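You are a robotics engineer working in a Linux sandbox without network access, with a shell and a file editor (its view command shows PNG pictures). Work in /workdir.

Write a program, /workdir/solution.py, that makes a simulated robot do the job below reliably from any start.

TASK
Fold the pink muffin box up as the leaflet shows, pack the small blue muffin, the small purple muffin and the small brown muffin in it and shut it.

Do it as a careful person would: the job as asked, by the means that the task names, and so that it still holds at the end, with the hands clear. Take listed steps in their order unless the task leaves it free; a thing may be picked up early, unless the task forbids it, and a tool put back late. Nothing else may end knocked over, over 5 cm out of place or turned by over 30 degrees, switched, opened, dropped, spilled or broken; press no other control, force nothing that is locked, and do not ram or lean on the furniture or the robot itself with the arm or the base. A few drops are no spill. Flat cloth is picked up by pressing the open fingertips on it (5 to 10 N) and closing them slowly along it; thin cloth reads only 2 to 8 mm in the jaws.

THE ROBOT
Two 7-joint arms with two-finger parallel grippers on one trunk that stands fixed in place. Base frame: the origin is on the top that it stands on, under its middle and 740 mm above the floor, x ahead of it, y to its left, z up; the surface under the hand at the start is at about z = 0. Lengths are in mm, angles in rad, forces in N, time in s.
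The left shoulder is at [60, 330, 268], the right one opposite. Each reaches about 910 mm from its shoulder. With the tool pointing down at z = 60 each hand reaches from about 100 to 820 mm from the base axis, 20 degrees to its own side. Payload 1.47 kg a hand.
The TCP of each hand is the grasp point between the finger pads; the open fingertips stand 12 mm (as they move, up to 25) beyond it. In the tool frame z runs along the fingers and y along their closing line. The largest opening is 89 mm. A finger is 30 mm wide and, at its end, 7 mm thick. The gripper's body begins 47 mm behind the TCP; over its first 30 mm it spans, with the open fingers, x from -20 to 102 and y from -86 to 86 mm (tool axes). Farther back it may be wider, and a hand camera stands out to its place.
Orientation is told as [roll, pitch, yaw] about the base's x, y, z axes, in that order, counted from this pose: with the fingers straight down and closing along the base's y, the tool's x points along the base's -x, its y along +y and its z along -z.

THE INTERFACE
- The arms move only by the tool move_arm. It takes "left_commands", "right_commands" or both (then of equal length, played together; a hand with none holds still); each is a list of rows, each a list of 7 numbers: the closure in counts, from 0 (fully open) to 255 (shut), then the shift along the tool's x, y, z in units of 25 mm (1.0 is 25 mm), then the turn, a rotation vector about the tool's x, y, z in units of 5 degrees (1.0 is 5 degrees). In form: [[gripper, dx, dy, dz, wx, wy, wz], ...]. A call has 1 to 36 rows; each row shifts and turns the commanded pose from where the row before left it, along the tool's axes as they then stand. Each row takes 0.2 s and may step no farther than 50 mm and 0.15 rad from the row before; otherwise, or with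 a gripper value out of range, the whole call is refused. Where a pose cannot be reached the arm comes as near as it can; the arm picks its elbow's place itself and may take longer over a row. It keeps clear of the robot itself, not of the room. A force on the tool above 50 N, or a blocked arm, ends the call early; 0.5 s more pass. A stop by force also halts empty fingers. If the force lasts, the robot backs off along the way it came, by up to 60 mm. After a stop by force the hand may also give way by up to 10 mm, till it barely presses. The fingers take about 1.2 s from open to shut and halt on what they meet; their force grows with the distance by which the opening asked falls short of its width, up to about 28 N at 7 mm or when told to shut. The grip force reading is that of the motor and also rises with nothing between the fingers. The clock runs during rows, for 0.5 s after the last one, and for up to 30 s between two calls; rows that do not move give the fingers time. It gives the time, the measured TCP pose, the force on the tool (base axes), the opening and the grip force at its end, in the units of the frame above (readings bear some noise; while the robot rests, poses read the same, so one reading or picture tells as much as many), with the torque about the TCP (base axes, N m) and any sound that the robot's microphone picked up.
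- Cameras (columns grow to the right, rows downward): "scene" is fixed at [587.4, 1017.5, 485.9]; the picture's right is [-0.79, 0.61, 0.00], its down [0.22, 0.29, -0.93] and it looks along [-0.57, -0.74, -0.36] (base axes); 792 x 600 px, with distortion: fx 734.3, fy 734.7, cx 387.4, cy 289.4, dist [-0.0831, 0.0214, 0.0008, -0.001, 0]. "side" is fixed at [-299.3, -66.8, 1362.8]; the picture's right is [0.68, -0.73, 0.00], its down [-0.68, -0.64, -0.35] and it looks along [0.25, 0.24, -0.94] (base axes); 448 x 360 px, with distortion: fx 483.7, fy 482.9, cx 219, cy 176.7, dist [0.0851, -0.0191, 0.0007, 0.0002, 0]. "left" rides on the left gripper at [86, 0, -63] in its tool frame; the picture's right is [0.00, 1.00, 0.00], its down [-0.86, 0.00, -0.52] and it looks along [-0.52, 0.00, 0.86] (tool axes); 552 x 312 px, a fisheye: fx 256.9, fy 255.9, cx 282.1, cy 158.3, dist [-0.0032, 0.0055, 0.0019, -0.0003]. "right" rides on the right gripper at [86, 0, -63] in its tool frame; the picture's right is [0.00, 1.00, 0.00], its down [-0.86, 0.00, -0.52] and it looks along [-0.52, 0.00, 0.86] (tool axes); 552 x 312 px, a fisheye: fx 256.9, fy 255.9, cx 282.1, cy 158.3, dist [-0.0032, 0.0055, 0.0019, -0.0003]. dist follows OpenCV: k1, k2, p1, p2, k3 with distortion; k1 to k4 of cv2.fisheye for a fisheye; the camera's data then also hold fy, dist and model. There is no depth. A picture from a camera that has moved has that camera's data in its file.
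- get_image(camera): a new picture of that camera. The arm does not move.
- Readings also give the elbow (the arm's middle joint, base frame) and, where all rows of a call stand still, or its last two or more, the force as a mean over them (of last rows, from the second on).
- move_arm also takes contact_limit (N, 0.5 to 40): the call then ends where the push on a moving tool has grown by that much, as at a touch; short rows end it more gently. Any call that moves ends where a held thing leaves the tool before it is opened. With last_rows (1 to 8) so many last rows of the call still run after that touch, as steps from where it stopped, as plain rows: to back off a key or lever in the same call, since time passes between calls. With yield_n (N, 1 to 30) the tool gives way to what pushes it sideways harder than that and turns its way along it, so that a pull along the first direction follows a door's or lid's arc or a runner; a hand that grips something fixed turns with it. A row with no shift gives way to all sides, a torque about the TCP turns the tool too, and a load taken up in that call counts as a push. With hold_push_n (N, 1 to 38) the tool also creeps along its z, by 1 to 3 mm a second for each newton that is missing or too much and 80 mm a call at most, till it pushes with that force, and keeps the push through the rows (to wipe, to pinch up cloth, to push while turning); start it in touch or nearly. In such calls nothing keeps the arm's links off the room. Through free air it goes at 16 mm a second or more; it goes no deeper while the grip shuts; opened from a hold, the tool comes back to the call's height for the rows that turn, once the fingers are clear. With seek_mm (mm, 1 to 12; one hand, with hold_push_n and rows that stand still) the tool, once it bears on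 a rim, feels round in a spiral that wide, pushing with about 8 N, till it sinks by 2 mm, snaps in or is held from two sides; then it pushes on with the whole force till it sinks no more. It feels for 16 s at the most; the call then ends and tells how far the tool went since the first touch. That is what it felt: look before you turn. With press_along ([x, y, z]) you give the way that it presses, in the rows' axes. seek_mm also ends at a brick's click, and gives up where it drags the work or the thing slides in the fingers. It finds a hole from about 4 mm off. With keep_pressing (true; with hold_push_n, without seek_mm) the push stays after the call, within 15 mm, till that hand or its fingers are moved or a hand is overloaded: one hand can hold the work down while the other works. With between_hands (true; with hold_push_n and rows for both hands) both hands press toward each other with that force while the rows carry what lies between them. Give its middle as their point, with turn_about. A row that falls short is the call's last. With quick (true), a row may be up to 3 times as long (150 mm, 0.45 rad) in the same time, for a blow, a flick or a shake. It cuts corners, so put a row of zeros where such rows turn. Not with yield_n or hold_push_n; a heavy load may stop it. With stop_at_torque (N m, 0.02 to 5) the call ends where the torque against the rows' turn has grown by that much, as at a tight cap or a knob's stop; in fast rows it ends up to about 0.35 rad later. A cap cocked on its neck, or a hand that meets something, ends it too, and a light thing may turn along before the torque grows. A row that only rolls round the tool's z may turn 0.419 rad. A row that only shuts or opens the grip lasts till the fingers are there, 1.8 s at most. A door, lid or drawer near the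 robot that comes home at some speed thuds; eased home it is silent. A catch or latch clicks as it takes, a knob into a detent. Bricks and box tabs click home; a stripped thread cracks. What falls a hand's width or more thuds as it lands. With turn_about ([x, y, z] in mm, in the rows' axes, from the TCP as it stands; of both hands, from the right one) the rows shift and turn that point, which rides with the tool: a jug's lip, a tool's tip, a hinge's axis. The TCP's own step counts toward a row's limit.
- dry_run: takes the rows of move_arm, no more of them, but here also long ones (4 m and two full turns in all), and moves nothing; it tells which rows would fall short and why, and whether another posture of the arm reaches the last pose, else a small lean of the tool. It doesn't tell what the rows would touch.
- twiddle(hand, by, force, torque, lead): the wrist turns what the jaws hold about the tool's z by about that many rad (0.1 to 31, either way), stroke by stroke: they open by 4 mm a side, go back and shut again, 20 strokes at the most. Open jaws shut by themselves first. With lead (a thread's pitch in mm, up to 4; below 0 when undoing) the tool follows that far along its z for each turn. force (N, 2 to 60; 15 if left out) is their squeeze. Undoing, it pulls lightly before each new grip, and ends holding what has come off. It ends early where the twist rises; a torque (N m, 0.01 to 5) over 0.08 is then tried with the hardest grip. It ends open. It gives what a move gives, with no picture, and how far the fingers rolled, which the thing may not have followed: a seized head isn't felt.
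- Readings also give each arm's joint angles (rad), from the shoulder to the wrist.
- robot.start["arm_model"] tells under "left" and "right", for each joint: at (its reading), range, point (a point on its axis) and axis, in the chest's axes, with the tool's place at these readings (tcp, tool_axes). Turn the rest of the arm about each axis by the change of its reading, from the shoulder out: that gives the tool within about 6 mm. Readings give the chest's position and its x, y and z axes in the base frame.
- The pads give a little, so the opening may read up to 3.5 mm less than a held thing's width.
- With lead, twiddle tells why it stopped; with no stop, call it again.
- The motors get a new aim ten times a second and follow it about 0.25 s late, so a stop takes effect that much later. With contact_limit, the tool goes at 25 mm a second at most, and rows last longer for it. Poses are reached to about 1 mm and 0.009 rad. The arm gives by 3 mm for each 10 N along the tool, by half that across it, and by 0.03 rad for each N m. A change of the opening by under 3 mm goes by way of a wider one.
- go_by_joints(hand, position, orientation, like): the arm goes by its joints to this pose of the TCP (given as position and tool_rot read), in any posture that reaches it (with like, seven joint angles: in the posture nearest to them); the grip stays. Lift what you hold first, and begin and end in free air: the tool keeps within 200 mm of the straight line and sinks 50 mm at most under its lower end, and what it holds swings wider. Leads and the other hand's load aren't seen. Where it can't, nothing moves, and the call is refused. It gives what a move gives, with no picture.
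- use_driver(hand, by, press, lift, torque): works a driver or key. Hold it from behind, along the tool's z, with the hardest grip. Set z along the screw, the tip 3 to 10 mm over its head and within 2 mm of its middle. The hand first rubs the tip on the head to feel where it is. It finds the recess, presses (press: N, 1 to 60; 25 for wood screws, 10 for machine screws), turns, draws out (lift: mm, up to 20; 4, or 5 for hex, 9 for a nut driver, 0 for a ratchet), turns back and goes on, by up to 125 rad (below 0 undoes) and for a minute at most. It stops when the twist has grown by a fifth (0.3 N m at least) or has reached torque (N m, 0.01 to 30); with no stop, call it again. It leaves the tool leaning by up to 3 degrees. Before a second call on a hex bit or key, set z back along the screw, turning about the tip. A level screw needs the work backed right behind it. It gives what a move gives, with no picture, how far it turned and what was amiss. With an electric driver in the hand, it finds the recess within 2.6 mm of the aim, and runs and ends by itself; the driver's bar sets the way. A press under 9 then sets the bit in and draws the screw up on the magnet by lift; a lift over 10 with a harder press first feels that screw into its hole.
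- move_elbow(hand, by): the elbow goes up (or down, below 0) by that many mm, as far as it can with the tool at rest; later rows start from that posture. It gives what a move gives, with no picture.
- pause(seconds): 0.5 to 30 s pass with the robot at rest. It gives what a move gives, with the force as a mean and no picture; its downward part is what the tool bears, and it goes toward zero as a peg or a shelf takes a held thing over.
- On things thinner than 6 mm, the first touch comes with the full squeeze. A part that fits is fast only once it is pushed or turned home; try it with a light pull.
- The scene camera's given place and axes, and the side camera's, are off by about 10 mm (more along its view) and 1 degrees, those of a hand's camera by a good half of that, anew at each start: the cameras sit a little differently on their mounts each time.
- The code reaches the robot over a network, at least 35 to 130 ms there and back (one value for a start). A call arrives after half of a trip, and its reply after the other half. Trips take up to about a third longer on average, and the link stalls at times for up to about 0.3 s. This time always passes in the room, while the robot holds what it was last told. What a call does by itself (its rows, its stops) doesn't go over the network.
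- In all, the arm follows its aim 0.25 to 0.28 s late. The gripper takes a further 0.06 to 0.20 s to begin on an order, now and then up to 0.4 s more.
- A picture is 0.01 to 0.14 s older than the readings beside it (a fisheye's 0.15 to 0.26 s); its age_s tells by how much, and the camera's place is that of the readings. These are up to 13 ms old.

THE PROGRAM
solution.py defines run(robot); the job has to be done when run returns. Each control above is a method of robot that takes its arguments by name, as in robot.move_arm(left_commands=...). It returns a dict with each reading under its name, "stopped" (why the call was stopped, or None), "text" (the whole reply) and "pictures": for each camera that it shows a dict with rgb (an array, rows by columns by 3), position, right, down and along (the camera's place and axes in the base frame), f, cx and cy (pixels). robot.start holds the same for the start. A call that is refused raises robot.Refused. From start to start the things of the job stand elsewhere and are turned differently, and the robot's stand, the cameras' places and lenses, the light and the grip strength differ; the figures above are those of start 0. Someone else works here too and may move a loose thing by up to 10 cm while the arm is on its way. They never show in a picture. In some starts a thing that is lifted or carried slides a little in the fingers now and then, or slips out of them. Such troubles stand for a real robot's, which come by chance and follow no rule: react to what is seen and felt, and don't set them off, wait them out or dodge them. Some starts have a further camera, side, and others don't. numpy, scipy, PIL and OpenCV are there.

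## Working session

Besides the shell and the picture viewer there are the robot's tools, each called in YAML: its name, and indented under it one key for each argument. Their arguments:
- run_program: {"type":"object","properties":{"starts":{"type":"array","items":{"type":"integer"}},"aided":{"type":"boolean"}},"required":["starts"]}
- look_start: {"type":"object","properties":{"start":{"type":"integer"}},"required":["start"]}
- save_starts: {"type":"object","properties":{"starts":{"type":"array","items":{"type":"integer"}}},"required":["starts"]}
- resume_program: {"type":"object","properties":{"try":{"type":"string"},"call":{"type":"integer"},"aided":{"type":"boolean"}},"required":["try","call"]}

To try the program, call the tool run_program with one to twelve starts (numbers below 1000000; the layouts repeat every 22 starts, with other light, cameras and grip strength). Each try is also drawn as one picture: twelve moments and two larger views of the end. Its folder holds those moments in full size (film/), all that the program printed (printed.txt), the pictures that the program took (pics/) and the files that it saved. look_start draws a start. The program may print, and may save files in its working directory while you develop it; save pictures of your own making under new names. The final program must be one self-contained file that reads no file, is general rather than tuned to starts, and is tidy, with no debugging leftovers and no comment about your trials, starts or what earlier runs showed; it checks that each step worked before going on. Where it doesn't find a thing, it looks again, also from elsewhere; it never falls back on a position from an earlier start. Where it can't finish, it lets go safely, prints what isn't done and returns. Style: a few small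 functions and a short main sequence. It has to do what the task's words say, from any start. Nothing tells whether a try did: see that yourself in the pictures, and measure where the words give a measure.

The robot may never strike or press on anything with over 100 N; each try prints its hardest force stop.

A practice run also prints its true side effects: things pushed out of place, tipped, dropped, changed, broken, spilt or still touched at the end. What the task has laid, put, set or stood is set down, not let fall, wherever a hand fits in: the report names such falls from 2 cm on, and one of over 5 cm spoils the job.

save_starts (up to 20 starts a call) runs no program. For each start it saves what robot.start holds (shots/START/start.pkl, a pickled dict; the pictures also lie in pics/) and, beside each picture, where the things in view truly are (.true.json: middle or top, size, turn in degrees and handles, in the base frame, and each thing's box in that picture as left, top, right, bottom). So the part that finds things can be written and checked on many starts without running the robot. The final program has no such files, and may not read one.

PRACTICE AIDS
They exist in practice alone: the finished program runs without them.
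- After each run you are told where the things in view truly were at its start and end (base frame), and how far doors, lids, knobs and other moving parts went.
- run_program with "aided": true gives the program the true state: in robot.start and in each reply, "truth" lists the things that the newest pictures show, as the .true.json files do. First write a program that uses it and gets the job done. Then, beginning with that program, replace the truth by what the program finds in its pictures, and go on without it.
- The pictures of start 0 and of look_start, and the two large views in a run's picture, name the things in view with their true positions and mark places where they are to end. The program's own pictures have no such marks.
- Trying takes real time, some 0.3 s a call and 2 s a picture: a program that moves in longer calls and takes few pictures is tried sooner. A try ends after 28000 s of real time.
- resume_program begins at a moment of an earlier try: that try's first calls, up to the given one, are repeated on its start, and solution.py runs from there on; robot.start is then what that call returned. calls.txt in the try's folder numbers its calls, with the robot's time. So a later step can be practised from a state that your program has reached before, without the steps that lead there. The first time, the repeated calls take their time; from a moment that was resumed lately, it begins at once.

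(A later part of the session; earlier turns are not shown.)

run_program:
  starts: [0,6,1,9,12,5]
  aided: true

```text
start 0: the program ran to its end; ended at 810 s after 415 calls; force stops 0; side effects: none; picture: runs/052_start0/film.png
truly, at the start (base frame, mm): pink muffin box middle [194.0, 155.0, 2.0], turned 176.0 degrees; small blue muffin middle [206.0, 473.0, 21.0], turned -111.0 degrees; pink muffin box inside top [194.0, 153.0, 3.0], turned 176.0 degrees; small purple muffin middle [121.0, 497.0, 21.0], turned -41.0 degrees; small brown muffin middle [42.0, 537.0, 21.0], turned 29.0 degrees; box leaflet middle [417.0, 121.0, 133.0], turned -92.0 degrees; pink muffin box left back ear middle [289.0, 41.0, 2.0], turned to 0.0 degrees (shut 90.0, open 0.0); pink muffin box left side middle [296.0, 148.0, 2.0], turned to -0.0 degrees (shut 90.0, open 0.0); pink muffin box left lid wing middle [271.0, -64.0, 2.0], turned to 0.0 degrees (shut 90.0, open 0.0); pink muffin box back wall middle [187.0, 48.0, 2.0], turned to -0.0 degrees (shut 90.0, open 0.0); pink muffin box left front ear middle [303.0, 255.0, 2.0], turned to -0.0 degrees (shut 90.0, open 0.0); pink muffin box lid middle [180.0, -54.0, 2.0], turned to 0.0 degrees (shut 90.0, open 0.0); folded blue t-shirt middle [292.0, 871.0, 31.0], turned -89.0 degrees; long platter middle [123.0, 501.0, 6.0], turned 69.0 degrees; folded navy t-shirt middle [295.0, 875.0, 10.0], turned -91.0 degrees; pink muffin box front wall middle [202.0, 262.0, 2.0], turned to -0.0 degrees (shut 90.0, open 0.0)
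truly, at the end (base frame, mm): pink muffin box middle [226.0, 199.0, 2.0], turned 179.0 degrees; pink muffin box inside top [226.0, 198.0, 3.0], turned 179.0 degrees; small purple muffin middle [261.0, 224.0, 20.0], turned -113.0 degrees; small brown muffin middle [225.0, 166.0, 20.0], turned -158.0 degrees; box leaflet middle [425.0, 122.0, 133.0], turned -92.0 degrees; pink muffin box left lid wing middle [297.0, 194.0, 30.0], turned to 90.3 degrees (shut 90.0, open 0.0); pink muffin box left side middle [302.0, 198.0, 27.0], turned to 89.8 degrees (shut 90.0, open 0.0); pink muffin box left back ear middle [272.0, 121.0, 27.0], turned to 90.0 degrees (shut 90.0, open 0.0); pink muffin box lid middle [225.0, 192.0, 50.0], turned to 94.4 degrees (shut 90.0, open 0.0); pink muffin box left front ear middle [274.0, 277.0, 27.0], turned to 89.6 degrees (shut 90.0, open 0.0); pink muffin box back wall middle [224.0, 117.0, 27.0], turned to 87.7 degrees (shut 90.0, open 0.0); pink muffin box wall top middle [227.0, 278.0, 53.0], turned to 87.1 degrees (shut 90.0, open 0.0); pink muffin box lid flap middle [227.0, 270.0, 26.0], turned to 85.3 degrees (shut 90.0, open 0.0); pink muffin box inner wall middle [227.0, 274.0, 28.0], turned to 92.1 degrees (shut 90.0, open 0.0); pink muffin box front wall middle [227.0, 281.0, 27.0], turned to 89.4 degrees (shut 90.0, open 0.0); pink muffin box right back ear middle [176.0, 122.0, 27.0], turned to 90.0 degrees (shut 90.0, open 0.0)
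truly, parts that move: pink muffin box left back ear turns from 90 (shut) to 0 (open) degrees: 0 at the start, -71.3 to 171.4 on the way, 90 at the end; pink muffin box left side turns from 90 (shut) to 0 (open) degrees: -0 at the start, -0 to 159.1 on the way, 89.8 at the end; pink muffin box left lid wing turns from 90 (shut) to 0 (open) degrees: 0 at the start, 0 to 169.2 on the way, 90.3 at the end; pink muffin box back wall turns from 90 (shut) to 0 (open) degrees: -0 at the start, -1.5 to 90.5 on the way, 87.7 at the end; pink muffin box left front ear turns from 90 (shut) to 0 (open) degrees: -0 at the start, -71.3 to 171.2 on the way, 89.6 at the end; pink muffin box lid turns from 90 (shut) to 0 (open) degrees: 0 at the start, -0.7 to 94.4 on the way, 94.4 at the end; pink muffin box front wall turns from 90 (shut) to 0 (open) degrees: -0 at the start, -0.1 to 90.6 on the way, 89.4 at the end; pink muffin box lid flap turns from 90 (shut) to 0 (open) degrees: 0 at the start, 0 to 128.6 on the way, 85.3 at the end

start 6: the program ran to its end; ended at 849 s after 442 calls; force stops 0; side effects: none; picture: runs/052_start6/film.png
truly, at the start (base frame, mm): pink muffin box middle [152.0, 137.0, 2.0], turned -164.0 degrees; small blue muffin middle [105.0, 538.0, 21.0], turned 73.0 degrees; pink muffin box inside top [152.0, 136.0, 3.0], turned -164.0 degrees; small purple muffin middle [191.0, 520.0, 21.0], turned 143.0 degrees; small brown muffin middle [273.0, 487.0, 21.0], turned -147.0 degrees; box leaflet middle [423.0, 119.0, 133.0], turned -77.0 degrees; pink muffin box left back ear middle [279.0, 62.0, 2.0], turned to 0.0 degrees (shut 90.0, open 0.0); pink muffin box left lid wing middle [297.0, -42.0, 2.0], turned to 0.0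 degrees (shut 90.0, open 0.0); pink muffin box left side middle [250.0, 165.0, 2.0], turned to -0.0 degrees (shut 90.0, open 0.0); pink muffin box back wall middle [181.0, 34.0, 2.0], turned to -0.0 degrees (shut 90.0, open 0.0); folded blue t-shirt middle [292.0, 871.0, 31.0], turned -89.0 degrees; pink muffin box lid middle [208.0, -64.0, 2.0], turned to 0.0 degrees (shut 90.0, open 0.0); long platter middle [190.0, 516.0, 6.0], turned -107.0 degrees; folded navy t-shirt middle [295.0, 875.0, 10.0], turned -91.0 degrees; pink muffin box left front ear middle [221.0, 268.0, 2.0], turned to -0.0 degrees (shut 90.0, open 0.0); pink muffin box lid flap middle [235.0, -158.0, 2.0], turned to 0.0 degrees (shut 90.0, open 0.0)
truly, at the end (base frame, mm): pink muffin box middle [194.0, 196.0, 2.0], turned 180.0 degrees; pink muffin box inside top [194.0, 194.0, 3.0], turned 180.0 degrees; box leaflet middle [438.0, 97.0, 133.0], turned -77.0 degrees; pink muffin box left side middle [271.0, 196.0, 27.0], turned to 90.3 degrees (shut 90.0, open 0.0); pink muffin box left lid wing middle [266.0, 191.0, 29.0], turned to 90.0 degrees (shut 90.0, open 0.0); pink muffin box left back ear middle [242.0, 118.0, 27.0], turned to 89.5 degrees (shut 90.0, open 0.0); pink muffin box lid middle [194.0, 189.0, 49.0], turned to 94.8 degrees (shut 90.0, open 0.0); pink muffin box left front ear middle [241.0, 275.0, 27.0], turned to 89.6 degrees (shut 90.0, open 0.0); pink muffin box back wall middle [194.0, 114.0, 27.0], turned to 87.7 degrees (shut 90.0, open 0.0); pink muffin box wall top middle [194.0, 275.0, 53.0], turned to 87.9 degrees (shut 90.0, open 0.0); pink muffin box inner wall middle [194.0, 271.0, 28.0], turned to 91.3 degrees (shut 90.0, open 0.0); pink muffin box lid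 flap middle [194.0, 266.0, 25.0], turned to 85.0 degrees (shut 90.0, open 0.0)
truly, parts that move: pink muffin box left back ear turns from 90 (shut) to 0 (open) degrees: 0 at the start, -73.5 to 169.8 on the way, 89.5 at the end; pink muffin box left lid wing turns from 90 (shut) to 0 (open) degrees: 0 at the start, 0 to 169.2 on the way, 90 at the end; pink muffin box left side turns from 90 (shut) to 0 (open) degrees: -0 at the start, -0 to 159.7 on the way, 90.3 at the end; pink muffin box back wall turns from 90 (shut) to 0 (open) degrees: -0 at the start, -1.9 to 90.5 on the way, 87.7 at the end; pink muffin box lid turns from 90 (shut) to 0 (open) degrees: 0 at the start, -0.6 to 94.8 on the way, 94.8 at the end; pink muffin box left front ear turns from 90 (shut) to 0 (open) degrees: -0 at the start, -73.5 to 171.4 on the way, 89.6 at the end; pink muffin box lid flap turns from 90 (shut) to 0 (open) degrees: 0 at the start, 0 to 120.1 on the way, 85 at the end; pink muffin box right back ear turns from 90 (shut) to 0 (open) degrees: 0 at the start, -76.2 to 170 on the way, 89.6 at the end

start 1: the program ran to its end; ended at 845 s after 424 calls; force stops 0; side effects: none; picture: runs/052_start1/film.png
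truly, at the start (base frame, mm): pink muffin box middle [126.0, 154.0, 2.0], turned 166.0 degrees; small blue muffin middle [213.0, 589.0, 21.0], turned 33.0 degrees; pink muffin box inside top [126.0, 153.0, 3.0], turned 166.0 degrees; small purple muffin middle [268.0, 519.0, 21.0], turned 103.0 degrees; small brown muffin middle [309.0, 441.0, 21.0], turned 173.0 degrees; box leaflet middle [396.0, 110.0, 133.0], turned -89.0 degrees; folded blue t-shirt middle [292.0, 871.0, 31.0], turned -89.0 degrees; pink muffin box left side middle [225.0, 130.0, 2.0], turned to -0.0 degrees (shut 90.0, open 0.0); pink muffin box left back ear middle [199.0, 26.0, 2.0], turned to 0.0 degrees (shut 90.0, open 0.0); folded navy t-shirt middle [295.0, 875.0, 10.0], turned -91.0 degrees; long platter middle [264.0, 517.0, 6.0], turned -147.0 degrees; pink muffin box left front ear middle [251.0, 234.0, 2.0], turned to -0.0 degrees (shut 90.0, open 0.0)
truly, at the end (base frame, mm): pink muffin box middle [206.0, 202.0, 2.0], turned 178.0 degrees; pink muffin box inside top [206.0, 200.0, 3.0], turned 178.0 degrees; small brown muffin middle [239.0, 223.0, 20.0], turned 147.0 degrees; box leaflet middle [405.0, 109.0, 133.0], turned -89.0 degrees; pink muffin box left lid wing middle [277.0, 196.0, 33.0], turned to 91.3 degrees (shut 90.0, open 0.0); pink muffin box left side middle [282.0, 199.0, 27.0], turned to 89.7 degrees (shut 90.0, open 0.0); pink muffin box left back ear middle [252.0, 122.0, 27.0], turned to 89.4 degrees (shut 90.0, open 0.0); pink muffin box lid middle [206.0, 194.0, 53.0], turned to 92.4 degrees (shut 90.0, open 0.0); pink muffin box back wall middle [204.0, 119.0, 27.0], turned to 87.5 degrees (shut 90.0, open 0.0); pink muffin box left front ear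 middle [255.0, 279.0, 27.0], turned to 89.6 degrees (shut 90.0, open 0.0); pink muffin box wall top middle [208.0, 280.0, 53.0], turned to 89.3 degrees (shut 90.0, open 0.0); pink muffin box lid flap middle [208.0, 272.0, 32.0], turned to 87.2 degrees (shut 90.0, open 0.0); pink muffin box inner wall middle [208.0, 276.0, 27.0], turned to 89.9 degrees (shut 90.0, open 0.0); pink muffin box front wall middle [208.0, 283.0, 27.0], turned to 89.4 degrees (shut 90.0, open 0.0); pink muffin box right back ear middle [156.0, 124.0, 27.0], turned to 89.5 degrees (shut 90.0, open 0.0)
truly, parts that move: pink muffin box left side turns from 90 (shut) to 0 (open) degrees: -0 at the start, -0 to 158.9 on the way, 89.7 at the end; pink muffin box left back ear turns from 90 (shut) to 0 (open) degrees: 0 at the start, -71.2 to 169.6 on the way, 89.4 at the end; pink muffin box left front ear turns from 90 (shut) to 0 (open) degrees: -0 at the start, -71.2 to 170.2 on the way, 89.6 at the end; pink muffin box left lid wing turns from 90 (shut) to 0 (open) degrees: 0 at the start, 0 to 172 on the way, 91.3 at the end; pink muffin box back wall turns from 90 (shut) to 0 (open) degrees: -0 at the start, -2.3 to 90.5 on the way, 87.5 at the end; pink muffin box lid turns from 90 (shut) to 0 (open) degrees: 0 at the start, -0.7 to 93.3 on the way, 92.4 at the end; pink muffin box front wall turns from 90 (shut) to 0 (open) degrees: -0 at the start, -0.1 to 90.6 on the way, 89.4 at the end; pink muffin box wall top turns from 90 (shut) to 0 (open) degrees: -0 at the start, -0.3 to 92 on the way, 89.3 at the end

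start 9: the program ran to its end; ended at 828 s after 426 calls; force stops 0; side effects: none; picture: runs/052_start9/film.png
truly, at the start (base frame, mm): pink muffin box middle [138.0, 141.0, 2.0], turned 174.0 degrees; small blue muffin middle [52.0, 567.0, 21.0], turned 79.0 degrees; pink muffin box inside top [138.0, 139.0, 3.0], turned 174.0 degrees; small purple muffin middle [139.0, 557.0, 21.0], turned 149.0 degrees; small brown muffin middle [224.0, 533.0, 21.0], turned -141.0 degrees; box leaflet middle [416.0, 230.0, 133.0], turned -96.0 degrees; pink muffin box left back ear middle [228.0, 24.0, 2.0], turned to 0.0 degrees (shut 90.0, open 0.0); pink muffin box left side middle [240.0, 130.0, 2.0], turned to -0.0 degrees (shut 90.0, open 0.0); pink muffin box left lid wing middle [206.0, -80.0, 2.0], turned to 0.0 degrees (shut 90.0, open 0.0); pink muffin box left front ear middle [251.0, 237.0, 2.0], turned to -0.0 degrees (shut 90.0, open 0.0); pink muffin box back wall middle [126.0, 34.0, 2.0], turned to -0.0 degrees (shut 90.0, open 0.0); long platter middle [139.0, 553.0, 6.0], turned -101.0 degrees; pink muffin box lid middle [115.0, -67.0, 2.0], turned to 0.0 degrees (shut 90.0, open 0.0); folded blue t-shirt middle [292.0, 871.0, 31.0], turned -89.0 degrees; pink muffin box front wall middle [149.0, 248.0, 2.0], turned to -0.0 degrees (shut 90.0, open 0.0); folded navy t-shirt middle [295.0, 875.0, 10.0], turned -91.0 degrees
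truly, at the end (base frame, mm): pink muffin box middle [211.0, 198.0, 2.0], turned 178.0 degrees; small blue muffin middle [244.0, 221.0, 20.0], turned -15.0 degrees; pink muffin box inside top [211.0, 196.0, 3.0], turned 178.0 degrees; small purple muffin middle [180.0, 223.0, 20.0], turned 75.0 degrees; small brown muffin middle [210.0, 167.0, 20.0], turned 76.0 degrees; box leaflet middle [425.0, 236.0, 133.0], turned -96.0 degrees; pink muffin box left side middle [287.0, 195.0, 27.0], turned to 89.9 degrees (shut 90.0, open 0.0); pink muffin box left lid wing middle [283.0, 191.0, 31.0], turned to 90.1 degrees (shut 90.0, open 0.0); pink muffin box left front ear middle [260.0, 275.0, 27.0], turned to 89.6 degrees (shut 90.0, open 0.0); pink muffin box left back ear middle [256.0, 118.0, 27.0], turned to 89.5 degrees (shut 90.0, open 0.0); pink muffin box wall top middle [213.0, 276.0, 53.0], turned to 86.7 degrees (shut 90.0, open 0.0); pink muffin box lid middle [211.0, 190.0, 50.0], turned to 93.9 degrees (shut 90.0, open 0.0); pink muffin box lid flap middle [213.0, 268.0, 28.0], turned to 85.9 degrees (shut 90.0, open 0.0); pink muffin box inner wall middle [213.0, 272.0, 28.0], turned to 92.5 degrees (shut 90.0, open 0.0); pink muffin box front wall middle [213.0, 279.0, 27.0], turned to 89.4 degrees (shut 90.0, open 0.0); pink muffin box back wall middle [208.0, 115.0, 27.0], turned to 87.6 degrees (shut 90.0, open 0.0)
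truly, parts that move: pink muffin box left back ear turns from 90 (shut) to 0 (open) degrees: 0 at the start, -74.9 to 169.4 on the way, 89.5 at the end; pink muffin box left side turns from 90 (shut) to 0 (open) degrees: -0 at the start, -0 to 160 on the way, 89.9 at the end; pink muffin box left lid wing turns from 90 (shut) to 0 (open) degrees: 0 at the start, 0 to 170.5 on the way, 90.1 at the end; pink muffin box left front ear turns from 90 (shut) to 0 (open) degrees: -0 at the start, -74.9 to 170.1 on the way, 89.6 at the end; pink muffin box back wall turns from 90 (shut) to 0 (open) degrees: -0 at the start, -1.9 to 90.5 on the way, 87.6 at the end; pink muffin box lid turns from 90 (shut) to 0 (open) degrees: 0 at the start, -0.6 to 94 on the way, 93.9 at the end; pink muffin box front wall turns from 90 (shut) to 0 (open) degrees: -0 at the start, -0.1 to 90.6 on the way, 89.4 at the end; pink muffin box wall top turns from 90 (shut) to 0 (open) degrees: -0 at the start, -0.3 to 90.1 on the way, 86.7 at the end

start 12: the program ran to its end; ended at 890 s after 461 calls; force stops 0; side effects: none; picture: runs/052_start12/film.png
truly, at the start (base frame, mm): pink muffin box middle [170.0, -159.0, 2.0], turned 169.0 degrees; small blue muffin middle [365.0, 186.0, 21.0], turned -72.0 degrees; pink muffin box inside top [170.0, -161.0, 3.0], turned 169.0 degrees; small purple muffin middle [284.0, 152.0, 21.0], turned -2.0 degrees; small brown muffin middle [197.0, 133.0, 21.0], turned 68.0 degrees; box leaflet middle [418.0, -223.0, 133.0], turned -100.0 degrees; long platter middle [282.0, 156.0, 6.0], turned 108.0 degrees; pink muffin box left side middle [270.0, -179.0, 2.0], turned to -0.0 degrees (shut 90.0, open 0.0); pink muffin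 box left back ear middle [249.0, -284.0, 2.0], turned to 0.0 degrees (shut 90.0, open 0.0); pink muffin box left front ear middle [291.0, -74.0, 2.0], turned to -0.0 degrees (shut 90.0, open 0.0); pink muffin box left lid wing middle [218.0, -386.0, 2.0], turned to 0.0 degrees (shut 90.0, open 0.0); pink muffin box back wall middle [149.0, -265.0, 2.0], turned to -0.0 degrees (shut 90.0, open 0.0); pink muffin box front wall middle [191.0, -54.0, 2.0], turned to -0.0 degrees (shut 90.0, open 0.0); pink muffin box wall top middle [197.0, -26.0, 2.0], turned to -0.0 degrees (shut 90.0, open 0.0); pink muffin box inner wall middle [202.0, 2.0, 2.0], turned to 0.0 degrees (shut 90.0, open 0.0); pink muffin box lid middle [129.0, -365.0, 2.0], turned to 0.0 degrees (shut 90.0, open 0.0)
truly, at the end (base frame, mm): pink muffin box middle [198.0, -55.0, 2.0], turned 179.0 degrees; small blue muffin middle [199.0, -88.0, 20.0], turned -144.0 degrees; pink muffin box inside top [198.0, -56.0, 3.0], turned 179.0 degrees; small purple muffin middle [167.0, -29.0, 20.0], turned 16.0 degrees; small brown muffin middle [232.0, -33.0, 20.0], turned 86.0 degrees; box leaflet middle [430.0, -209.0, 133.0], turned -100.0 degrees; long platter middle [282.0, 156.0, 6.0], turned 108.0 degrees; folded blue t-shirt middle [292.0, 571.0, 31.0], turned -89.0 degrees; folded navy t-shirt middle [295.0, 575.0, 10.0], turned -91.0 degrees; pink muffin box left back ear middle [245.0, -134.0, 27.0], turned to 89.4 degrees (shut 90.0, open 0.0); pink muffin box left lid wing middle [269.0, -60.0, 32.0], turned to 92.0 degrees (shut 90.0, open 0.0); pink muffin box left side middle [275.0, -56.0, 27.0], turned to 89.7 degrees (shut 90.0, open 0.0); pink muffin box wall top middle [200.0, 24.0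, 53.0], turned to 87.1 degrees (shut 90.0, open 0.0); pink muffin box left front ear middle [247.0, 23.0, 27.0], turned to 89.6 degrees (shut 90.0, open 0.0); pink muffin box back wall middle [197.0, -137.0, 27.0], turned to 87.6 degrees (shut 90.0, open 0.0); pink muffin box front wall middle [200.0, 27.0, 27.0], turned to 89.4 degrees (shut 90.0, open 0.0)
truly, parts that move: pink muffin box left side turns from 90 (shut) to 0 (open) degrees: -0 at the start, -0 to 159.2 on the way, 89.7 at the end; pink muffin box left back ear turns from 90 (shut) to 0 (open) degrees: 0 at the start, -71.9 to 169.4 on the way, 89.4 at the end; pink muffin box left front ear turns from 90 (shut) to 0 (open) degrees: -0 at the start, -72 to 170.5 on the way, 89.6 at the end; pink muffin box left lid wing turns from 90 (shut) to 0 (open) degrees: 0 at the start, 0 to 172 on the way, 92 at the end; pink muffin box back wall turns from 90 (shut) to 0 (open) degrees: -0 at the start, -2.3 to 90.5 on the way, 87.6 at the end; pink muffin box front wall turns from 90 (shut) to 0 (open) degrees: -0 at the start, -0.1 to 90.6 on the way, 89.4 at the end; pink muffin box wall top turns from 90 (shut) to 0 (open) degrees: -0 at the start, -0.3 to 90 on the way, 87.1 at the end; pink muffin box inner wall turns from 90 (shut) to 0 (open) degrees: 0 at the start, 0 to 146.5 on the way, 92.1 at the end

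start 5: the program ran to its end; ended at 874 s after 449 calls; force stops 0; side effects: none; picture: runs/052_start5/film.png
truly, at the start (base frame, mm): pink muffin box middle [133.0, -162.0, 2.0], turned 178.0 degrees; small blue muffin middle [69.0, 122.0, 21.0], turned 97.0 degrees; pink muffin box inside top [133.0, -163.0, 3.0], turned 178.0 degrees; small purple muffin middle [156.0, 140.0, 21.0], turned 167.0 degrees; small brown muffin middle [244.0, 142.0, 21.0], turned -123.0 degrees; box leaflet middle [411.0, -202.0, 133.0], turned -91.0 degrees; pink muffin box left side middle [235.0, -164.0, 2.0], turned to -0.0 degrees (shut 90.0, open 0.0); pink muffin box left front ear middle [238.0, -57.0, 2.0], turned to -0.0 degrees (shut 90.0, open 0.0); pink muffin box left back ear middle [232.0, -271.0, 2.0], turned to 0.0 degrees (shut 90.0, open 0.0); pink muffin box front wall middle [136.0, -54.0, 2.0], turned to -0.0 degrees (shut 90.0, open 0.0); pink muffin box wall top middle [137.0, -25.0, 2.0], turned to -0.0 degrees (shut 90.0, open 0.0); pink muffin box back wall middle [130.0, -269.0, 2.0], turned to -0.0 degrees (shut 90.0, open 0.0); long platter middle [156.0, 136.0, 6.0], turned -83.0 degrees; pink muffin box left lid wing middle [219.0, -376.0, 2.0], turned to 0.0 degrees (shut 90.0, open 0.0); pink muffin box inner wall middle [138.0, 3.0, 2.0], turned to 0.0 degrees (shut 90.0, open 0.0); folded blue t-shirt middle [292.0, 571.0, 31.0], turned -89.0 degrees
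truly, at the end (base frame, mm): pink muffin box middle [222.0, -63.0, 2.0], turned -180.0 degrees; small blue muffin middle [253.0, -39.0, 20.0], turned 117.0 degrees; pink muffin box inside top [222.0, -65.0, 3.0], turned -180.0 degrees; small purple muffin middle [189.0, -39.0, 20.0], turned -173.0 degrees; small brown muffin middle [223.0, -98.0, 20.0], turned 167.0 degrees; box leaflet middle [421.0, -197.0, 133.0], turned -91.0 degrees; pink muffin box left back ear middle [270.0, -141.0, 27.0], turned to 89.5 degrees (shut 90.0, open 0.0); pink muffin box left lid wing middle [295.0, -67.0, 30.0], turned to 88.0 degrees (shut 90.0, open 0.0); pink muffin box left side middle [299.0, -63.0, 27.0], turned to 89.8 degrees (shut 90.0, open 0.0); folded blue t-shirt middle [292.0, 571.0, 31.0], turned -89.0 degrees; folded navy t-shirt middle [295.0, 575.0, 10.0], turned -91.0 degrees; pink muffin box back wall middle [222.0, -146.0, 27.0], turned to 87.6 degrees (shut 90.0, open 0.0); pink muffin box lid middle [222.0, -70.0, 50.0], turned to 94.4 degrees (shut 90.0, open 0.0); long platter middle [156.0, 136.0, 6.0], turned -83.0 degrees; pink muffin box wall top middle [222.0, 16.0, 53.0], turned to 87.2 degrees (shut 90.0, open 0.0); pink muffin box left front ear middle [269.0, 16.0, 27.0], turned to 89.6 degrees (shut 90.0, open 0.0)
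truly, parts that move: pink muffin box left side turns from 90 (shut) to 0 (open) degrees: -0 at the start, -0 to 159 on the way, 89.8 at the end; pink muffin box left front ear turns from 90 (shut) to 0 (open) degrees: -0 at the start, -70.4 to 170 on the way, 89.6 at the end; pink muffin box left back ear turns from 90 (shut) to 0 (open) degrees: 0 at the start, -70.3 to 170.3 on the way, 89.5 at the end; pink muffin box front wall turns from 90 (shut) to 0 (open) degrees: -0 at the start, -0.1 to 90.5 on the way, 89.4 at the end; pink muffin box wall top turns from 90 (shut) to 0 (open) degrees: -0 at the start, -0.3 to 90.2 on the way, 87.2 at the end; pink muffin box back wall turns from 90 (shut) to 0 (open) degrees: -0 at the start, -2.3 to 90.5 on the way, 87.6 at the end; pink muffin box left lid wing turns from 90 (shut) to 0 (open) degrees: 0 at the start, 0 to 167.4 on the way, 88 at the end; pink muffin box inner wall turns from 90 (shut) to 0 (open) degrees: 0 at the start, 0 to 146.7 on the way, 92 at the end
```

```bash
cd /workdir; ls; ls sol dev v; wc -l sol/*.py dev/*.py v/*.py; cat sol/a_motion.py
```

```text
__pycache__
dev
pics
runs
shots
sol
solution.py
start0
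v
dev:
ang.py
chk
clear.py
e1.py
e10.py
e11.py
e12.py
e13.py
e14.py
e15.py
e16.py
e17.py
e18.py
e19.py
e2.py
e20.py
e21.py
e22.py
e3.py
e4.py
e5.py
e6.py
e7.py
e8.py
e9.py
ed.py
f1.py
f2.py
fake.py
gap.py
hook.py
lg
lib0.py
lib1.py
lid.py
mk
pre.py
qq.py
rr
tail.py

sol:
a_motion.py
c_fold.py

v:
a.png
cam.py
gripper.png
kin.py
leaflet.png
m.png
mont.py
pp.py
scenes.png
sides.png
   238 sol/a_motion.py
   351 sol/c_fold.py
    15 dev/ang.py
    34 dev/clear.py
    13 dev/e1.py
    30 dev/e10.py
    31 dev/e11.py
    33 dev/e12.py
    25 dev/e13.py
    18 dev/e14.py
    27 dev/e15.py
    25 dev/e16.py
    32 dev/e17.py
    21 dev/e18.py
    13 dev/e19.py
    22 dev/e2.py
    31 dev/e20.py
    20 dev/e21.py
    62 dev/e22.py
    24 dev/e3.py
    25 dev/e4.py
    27 dev/e5.py
    15 dev/e6.py
     8 dev/e7.py
    24 dev/e8.py
    39 dev/e9.py
     6 dev/ed.py
    67 dev/f1.py
    17 dev/f2.py
    58 dev/fake.py
    17 dev/gap.py
   140 dev/hook.py
   166 dev/lib0.py
   106 dev/lib1.py
    22 dev/lid.py
    63 dev/pre.py
    16 dev/qq.py
     6 dev/tail.py
    21 v/cam.py
    38 v/kin.py
    12 v/mont.py
    15 v/pp.py
  1973 total
"""Folds the pink muffin box, packs the three muffins in it and shuts it.

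Lengths are in mm, angles in degrees, forces in N.
A hand's pose is an array: x, y, z of the TCP, yaw, lean toward x, lean toward y, opening.
The box's frame lies in the middle of its floor; v runs to the front wall and u across.
"""
import re

import cv2
import numpy as np
from scipy.optimize import least_squares
from scipy.spatial.transform import Rotation

UP = np.array([0.0, 0.0, 1.0])
TOOL_DOWN = np.diag([-1.0, 1.0, -1.0])
WIDEST = 88.9
SHOULDERS = {"left": np.array([60, 330, 268]), "right": np.array([60, -330, 268])}


class Trouble(Exception):
    """A step did not work."""


# ---------------------------------------------------------------- geometry

def unit(angle):
    return np.array([np.cos(np.radians(angle)), np.sin(np.radians(angle))])


def normal(vector):
    return vector / np.linalg.norm(vector)


def turned(*vector):
    return Rotation.from_rotvec(vector, degrees=True).as_matrix()


def tool_axes(pose):
    return turned(-pose[5], pose[4], 0) @ turned(0, 0, pose[3]) @ TOOL_DOWN


def tip_reach(opening):
    """How far the fingertips stand beyond the TCP."""
    return np.sqrt(55 ** 2 - (opening / 2 - 9) ** 2) - 29.7


def fingertips(pose):
    return pose[:3] + tool_axes(pose)[:, 2] * tip_reach(pose[6])


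def shifted(pose, by, opening=None):
    return np.r_[pose[:3] + by, pose[3:6], pose[6] if opening is None else opening]


def read_pose(reply, name, yaw_near):
    axes = Rotation.from_euler("xyz", reply[name + "_tool_rot"]).as_matrix()
    slant = np.hypot(*axes[:2, 2])
    lean = axes[:2, 2] * np.degrees(np.arctan2(slant, axes[2, 2])) / max(slant, 1e-9)
    spin = turned(lean[1], -lean[0], 0) @ axes
    yaw = np.degrees(np.arctan2(spin[1, 0], spin[0, 0]))
    yaw += 360 * round((yaw_near - yaw) / 360)
    return np.r_[reply[name + "_position"], yaw, lean, np.clip(reply[name + "_grip_width"], 0, WIDEST)]


class Frame:
    """A place on the table. The yaws of hands count from hand_yaw."""

    def __init__(self, x, y, yaw=0.0, hand_yaw=None):
        self.origin, self.yaw, self.axes = np.array([x, y, 0.0]), yaw, turned(0, 0, yaw)
        self.hand_yaw = yaw if hand_yaw is None else hand_yaw

    def way(self, u, v, z=0):
        return self.axes @ np.array([u, v, z], float)

    def point(self, u, v, z=0):
        return self.origin + self.way(u, v, z)

    def local(self, point):
        return self.axes.T @ (point - self.origin)

    def part(self, u, v, turn=0):
        return Frame(*self.point(u, v)[:2], self.yaw + turn, self.hand_yaw)

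    def pose(self, u, v, z, yaw, lean=(0, 0), opening=0, edge=0):
        """The pose with the fingertips at (u, v, z); edge picks a point along their closing line, toward +u."""
        pose = np.r_[0, 0, 0, self.hand_yaw + yaw, self.way(*lean)[:2], opening]
        axes = tool_axes(pose)
        across = edge * np.sign(axes[:, 1] @ self.axes[:, 0])
        pose[:3] = self.point(u, v, z) - axes @ [0, across, tip_reach(opening)]
        return pose


BASE = Frame(0, 0)


# ------------------------------------------------------------------ motion

def trace(start, goals, step, turn):
    path = []
    for goal in goals:
        change = goal - start
        count = np.ceil(max(np.linalg.norm(change[:3]) / step, np.linalg.norm(change[3:6]) / turn, 1))
        path += [start + change * (i + 1) / count for i in range(int(count))]
        start = goal
    return path


def rows_along(start, path):
    rows = []
    for pose in path:
        back = tool_axes(start).T
        spin = Rotation.from_matrix(back @ tool_axes(pose)).as_rotvec(degrees=True)
        closure = np.clip(255 * (1 - pose[6] / WIDEST), 0, 255)
        rows.append(np.r_[closure, back @ (pose[:3] - start[:3]) / 25, spin / 5].tolist())
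        start = pose
    return rows


class Hand:
    """One arm. aim is the pose that it is told to hold, pose the one that it reads."""

    def __init__(self, robot, name):
        self.robot, self.name = robot, name
        x, y, _ = robot.start[name + "_position"] - SHOULDERS[name]
        roll = 180 + np.degrees(robot.start[name + "_joint angles"][6])
        self.read(robot.start, np.degrees(np.arctan2(y, x)) + (roll if name == "left" else -roll))
        self.aim, self.unsure = self.pose, True

    def read(self, reply, yaw_near):
        self.reply = reply
        self.pose = read_pose(reply, self.name, yaw_near)
        self.force = np.array(reply.get(self.name + "_mean force", reply[self.name + "_wrist_force"]))

    def give(self, force):
        """How far the TCP yields to a force; each joint is a spring (N mm per rad)."""
        tcp, shoulder, elbow = self.pose[:3], SHOULDERS[self.name], np.array(self.reply[self.name + "_elbow"])
        level = normal(np.cross(UP, tcp - shoulder))
        wrist = tcp + np.cross(level, 76 * tool_axes(self.pose)[:, 2]) - 247 * tool_axes(self.pose)[:, 2]
        joints = ((shoulder, UP, 1.5e6), (shoulder, level, 1.5e6), (shoulder, elbow - shoulder, 1e6),
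                  (elbow, level, 1e6), (wrist, wrist - elbow, 1e6), (wrist, level, 0.8e6))
        levers = np.array([np.cross(normal(axis), tcp - point) / np.sqrt(spring) for point, axis, spring in joints])
        return levers.T @ levers @ force + 0.04 * force

    def play(self, path, options):
        """Run one call and keep track of the aim. Returns the number of rows that ran."""
        reply = self.robot.move_arm(**{self.name + "_commands": rows_along(self.aim, path)}, **options)
        row = re.search(r"row (\d+)", reply["stopped"] or "")
        count = min(int(row.group(1)), len(path)) if row else len(path)
        self.aim = path[count - 1].copy()
        self.read(reply, self.aim[3])
        if reply["stopped"] or "hold_push_n" in options:
            self.aim[:3] = self.pose[:3] - self.give(self.force)
            if reply["stopped"]:
                self.aim[3:6] = self.pose[3:6]
            self.unsure = True
        elif np.linalg.norm(self.force) < 2:
            self.aim[:6] += (self.pose - self.aim)[:6] * (0.9 if self.unsure else 0.5)
            self.unsure = False
        return count

    def move(self, *goals, step=45, turn=8, rest=0, **options):
        """Go through the poses. Returns whether a contact_limit ended the move."""
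        path = trace(self.aim, goals, step, turn) + [goals[-1]] * rest
        while path:
            path = path[self.play(path[:36], options):]
            stopped = self.reply["stopped"] or ""
            if "as much as was asked" in stopped:
                return True
            if stopped and "left the tool" not in stopped:
                raise Trouble(f"the {self.name} hand was {stopped}")
            if "out of reach" in self.reply["text"] and np.linalg.norm((self.pose - self.aim)[:3]) > 8:
                raise Trouble(f"the {self.name} hand cannot reach its place")
            if stopped:
                path = trace(self.aim, path or goals[-1:], step, turn)
        return False

    def fly(self, *goals):
        """Go fast through free air."""
        self.move(*goals, step=75, turn=15, rest=1, quick=True)

    def swing_to(self, goal):
        """Go round the arm's own base, at a distance from it."""
        base = SHOULDERS[self.name][:2]
        ends = [pose[:2] - base for pose in (self.aim, goal)]
        radii, bearings = np.linalg.norm(ends, axis=1), [np.degrees(np.arctan2(y, x)) for x, y in ends]
        count = int(abs(bearings[1] - bearings[0]) / 12) + 1
        path = np.linspace(self.aim, goal, count + 1)
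        for pose, radius, bearing in zip(path, np.linspace(*radii, count + 1), np.linspace(*bearings, count + 1)):
            pose[:2] = base + radius * unit(bearing)
        self.move(*path[1:], step=48, turn=8)

    def straighten(self):
        """The elbow wanders sideways with time; bring it back over the line from shoulder to hand."""
        if abs(self.reply[self.name + "_joint angles"][2]) < 0.25:
            return
        x, y, _ = self.pose[:3] - SHOULDERS[self.name]
        bearing, sign = np.degrees(np.arctan2(y, x)), 1 if self.name == "left" else -1
        like = np.radians([-sign * bearing, -10, 0, 130, 0, 60, sign * (self.pose[3] - bearing) - 180])
        try:
            self.read(self.robot.go_by_joints(hand=self.name, position=self.pose[:3].tolist(), like=like.tolist(),
                                              orientation=list(self.reply[self.name + "_tool_rot"])), self.pose[3])
        except self.robot.Refused:
            return
        self.aim, self.unsure = np.r_[self.pose[:6], self.aim[6]], True

    def feel(self, *goals, limit=3, step=2.5):
        return self.move(*goals, step=step, contact_limit=limit)

    def press(self, way, force):
        """From a touch, lean on the work with this force. Returns whether it bears it."""
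        self.move(shifted(self.aim, self.give(force * way + self.force) + 0.5 * way), step=3, rest=1)
        return -self.force @ way > 0.3 * force

    def push(self, way, force, *goals, step=40, rest=3, **options):
        along = tool_axes(self.aim).T @ normal(way)
        self.move(*(goals or [self.aim]), step=step, rest=rest, hold_push_n=force,
                  press_along=along.tolist(), **options)

    def rise(self, height=100):
        """Lift the fingertips straight up to this height."""
        gain = max(height - fingertips(self.pose)[2], 10)
        self.move(shifted(self.aim, 10 * UP), shifted(self.aim, gain * UP), step=25)

    def touch_down(self, frame, u, v, yaw, lean=(0, 0), opening=0, z=3):
        """Come down on a face that lies at this height."""
        low = z + 14 * np.sin(np.radians(np.hypot(*lean)))
        self.move(*[frame.pose(u, v, height, yaw, lean, opening) for height in (100, low + 4)])
        if not self.feel(frame.pose(u, v, low - 6, yaw, lean, opening), step=1.2):
            raise Trouble(f"the {self.name} hand found nothing to rest on")

    def hold_down(self, frame, u, v, yaw, force, brace=(0, 0), **place):
        """Press the work on the table until this hand moves again, braced against a push to come."""
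        self.touch_down(frame, u, v, yaw, **place)
        self.press(-UP, force)
        self.push(-UP, force, shifted(self.aim, frame.way(*brace)), step=2, keep_pressing=True)
        if self.force[2] < 0.5 * force:
            raise Trouble(f"the {self.name} hand does not bear on the box")
```

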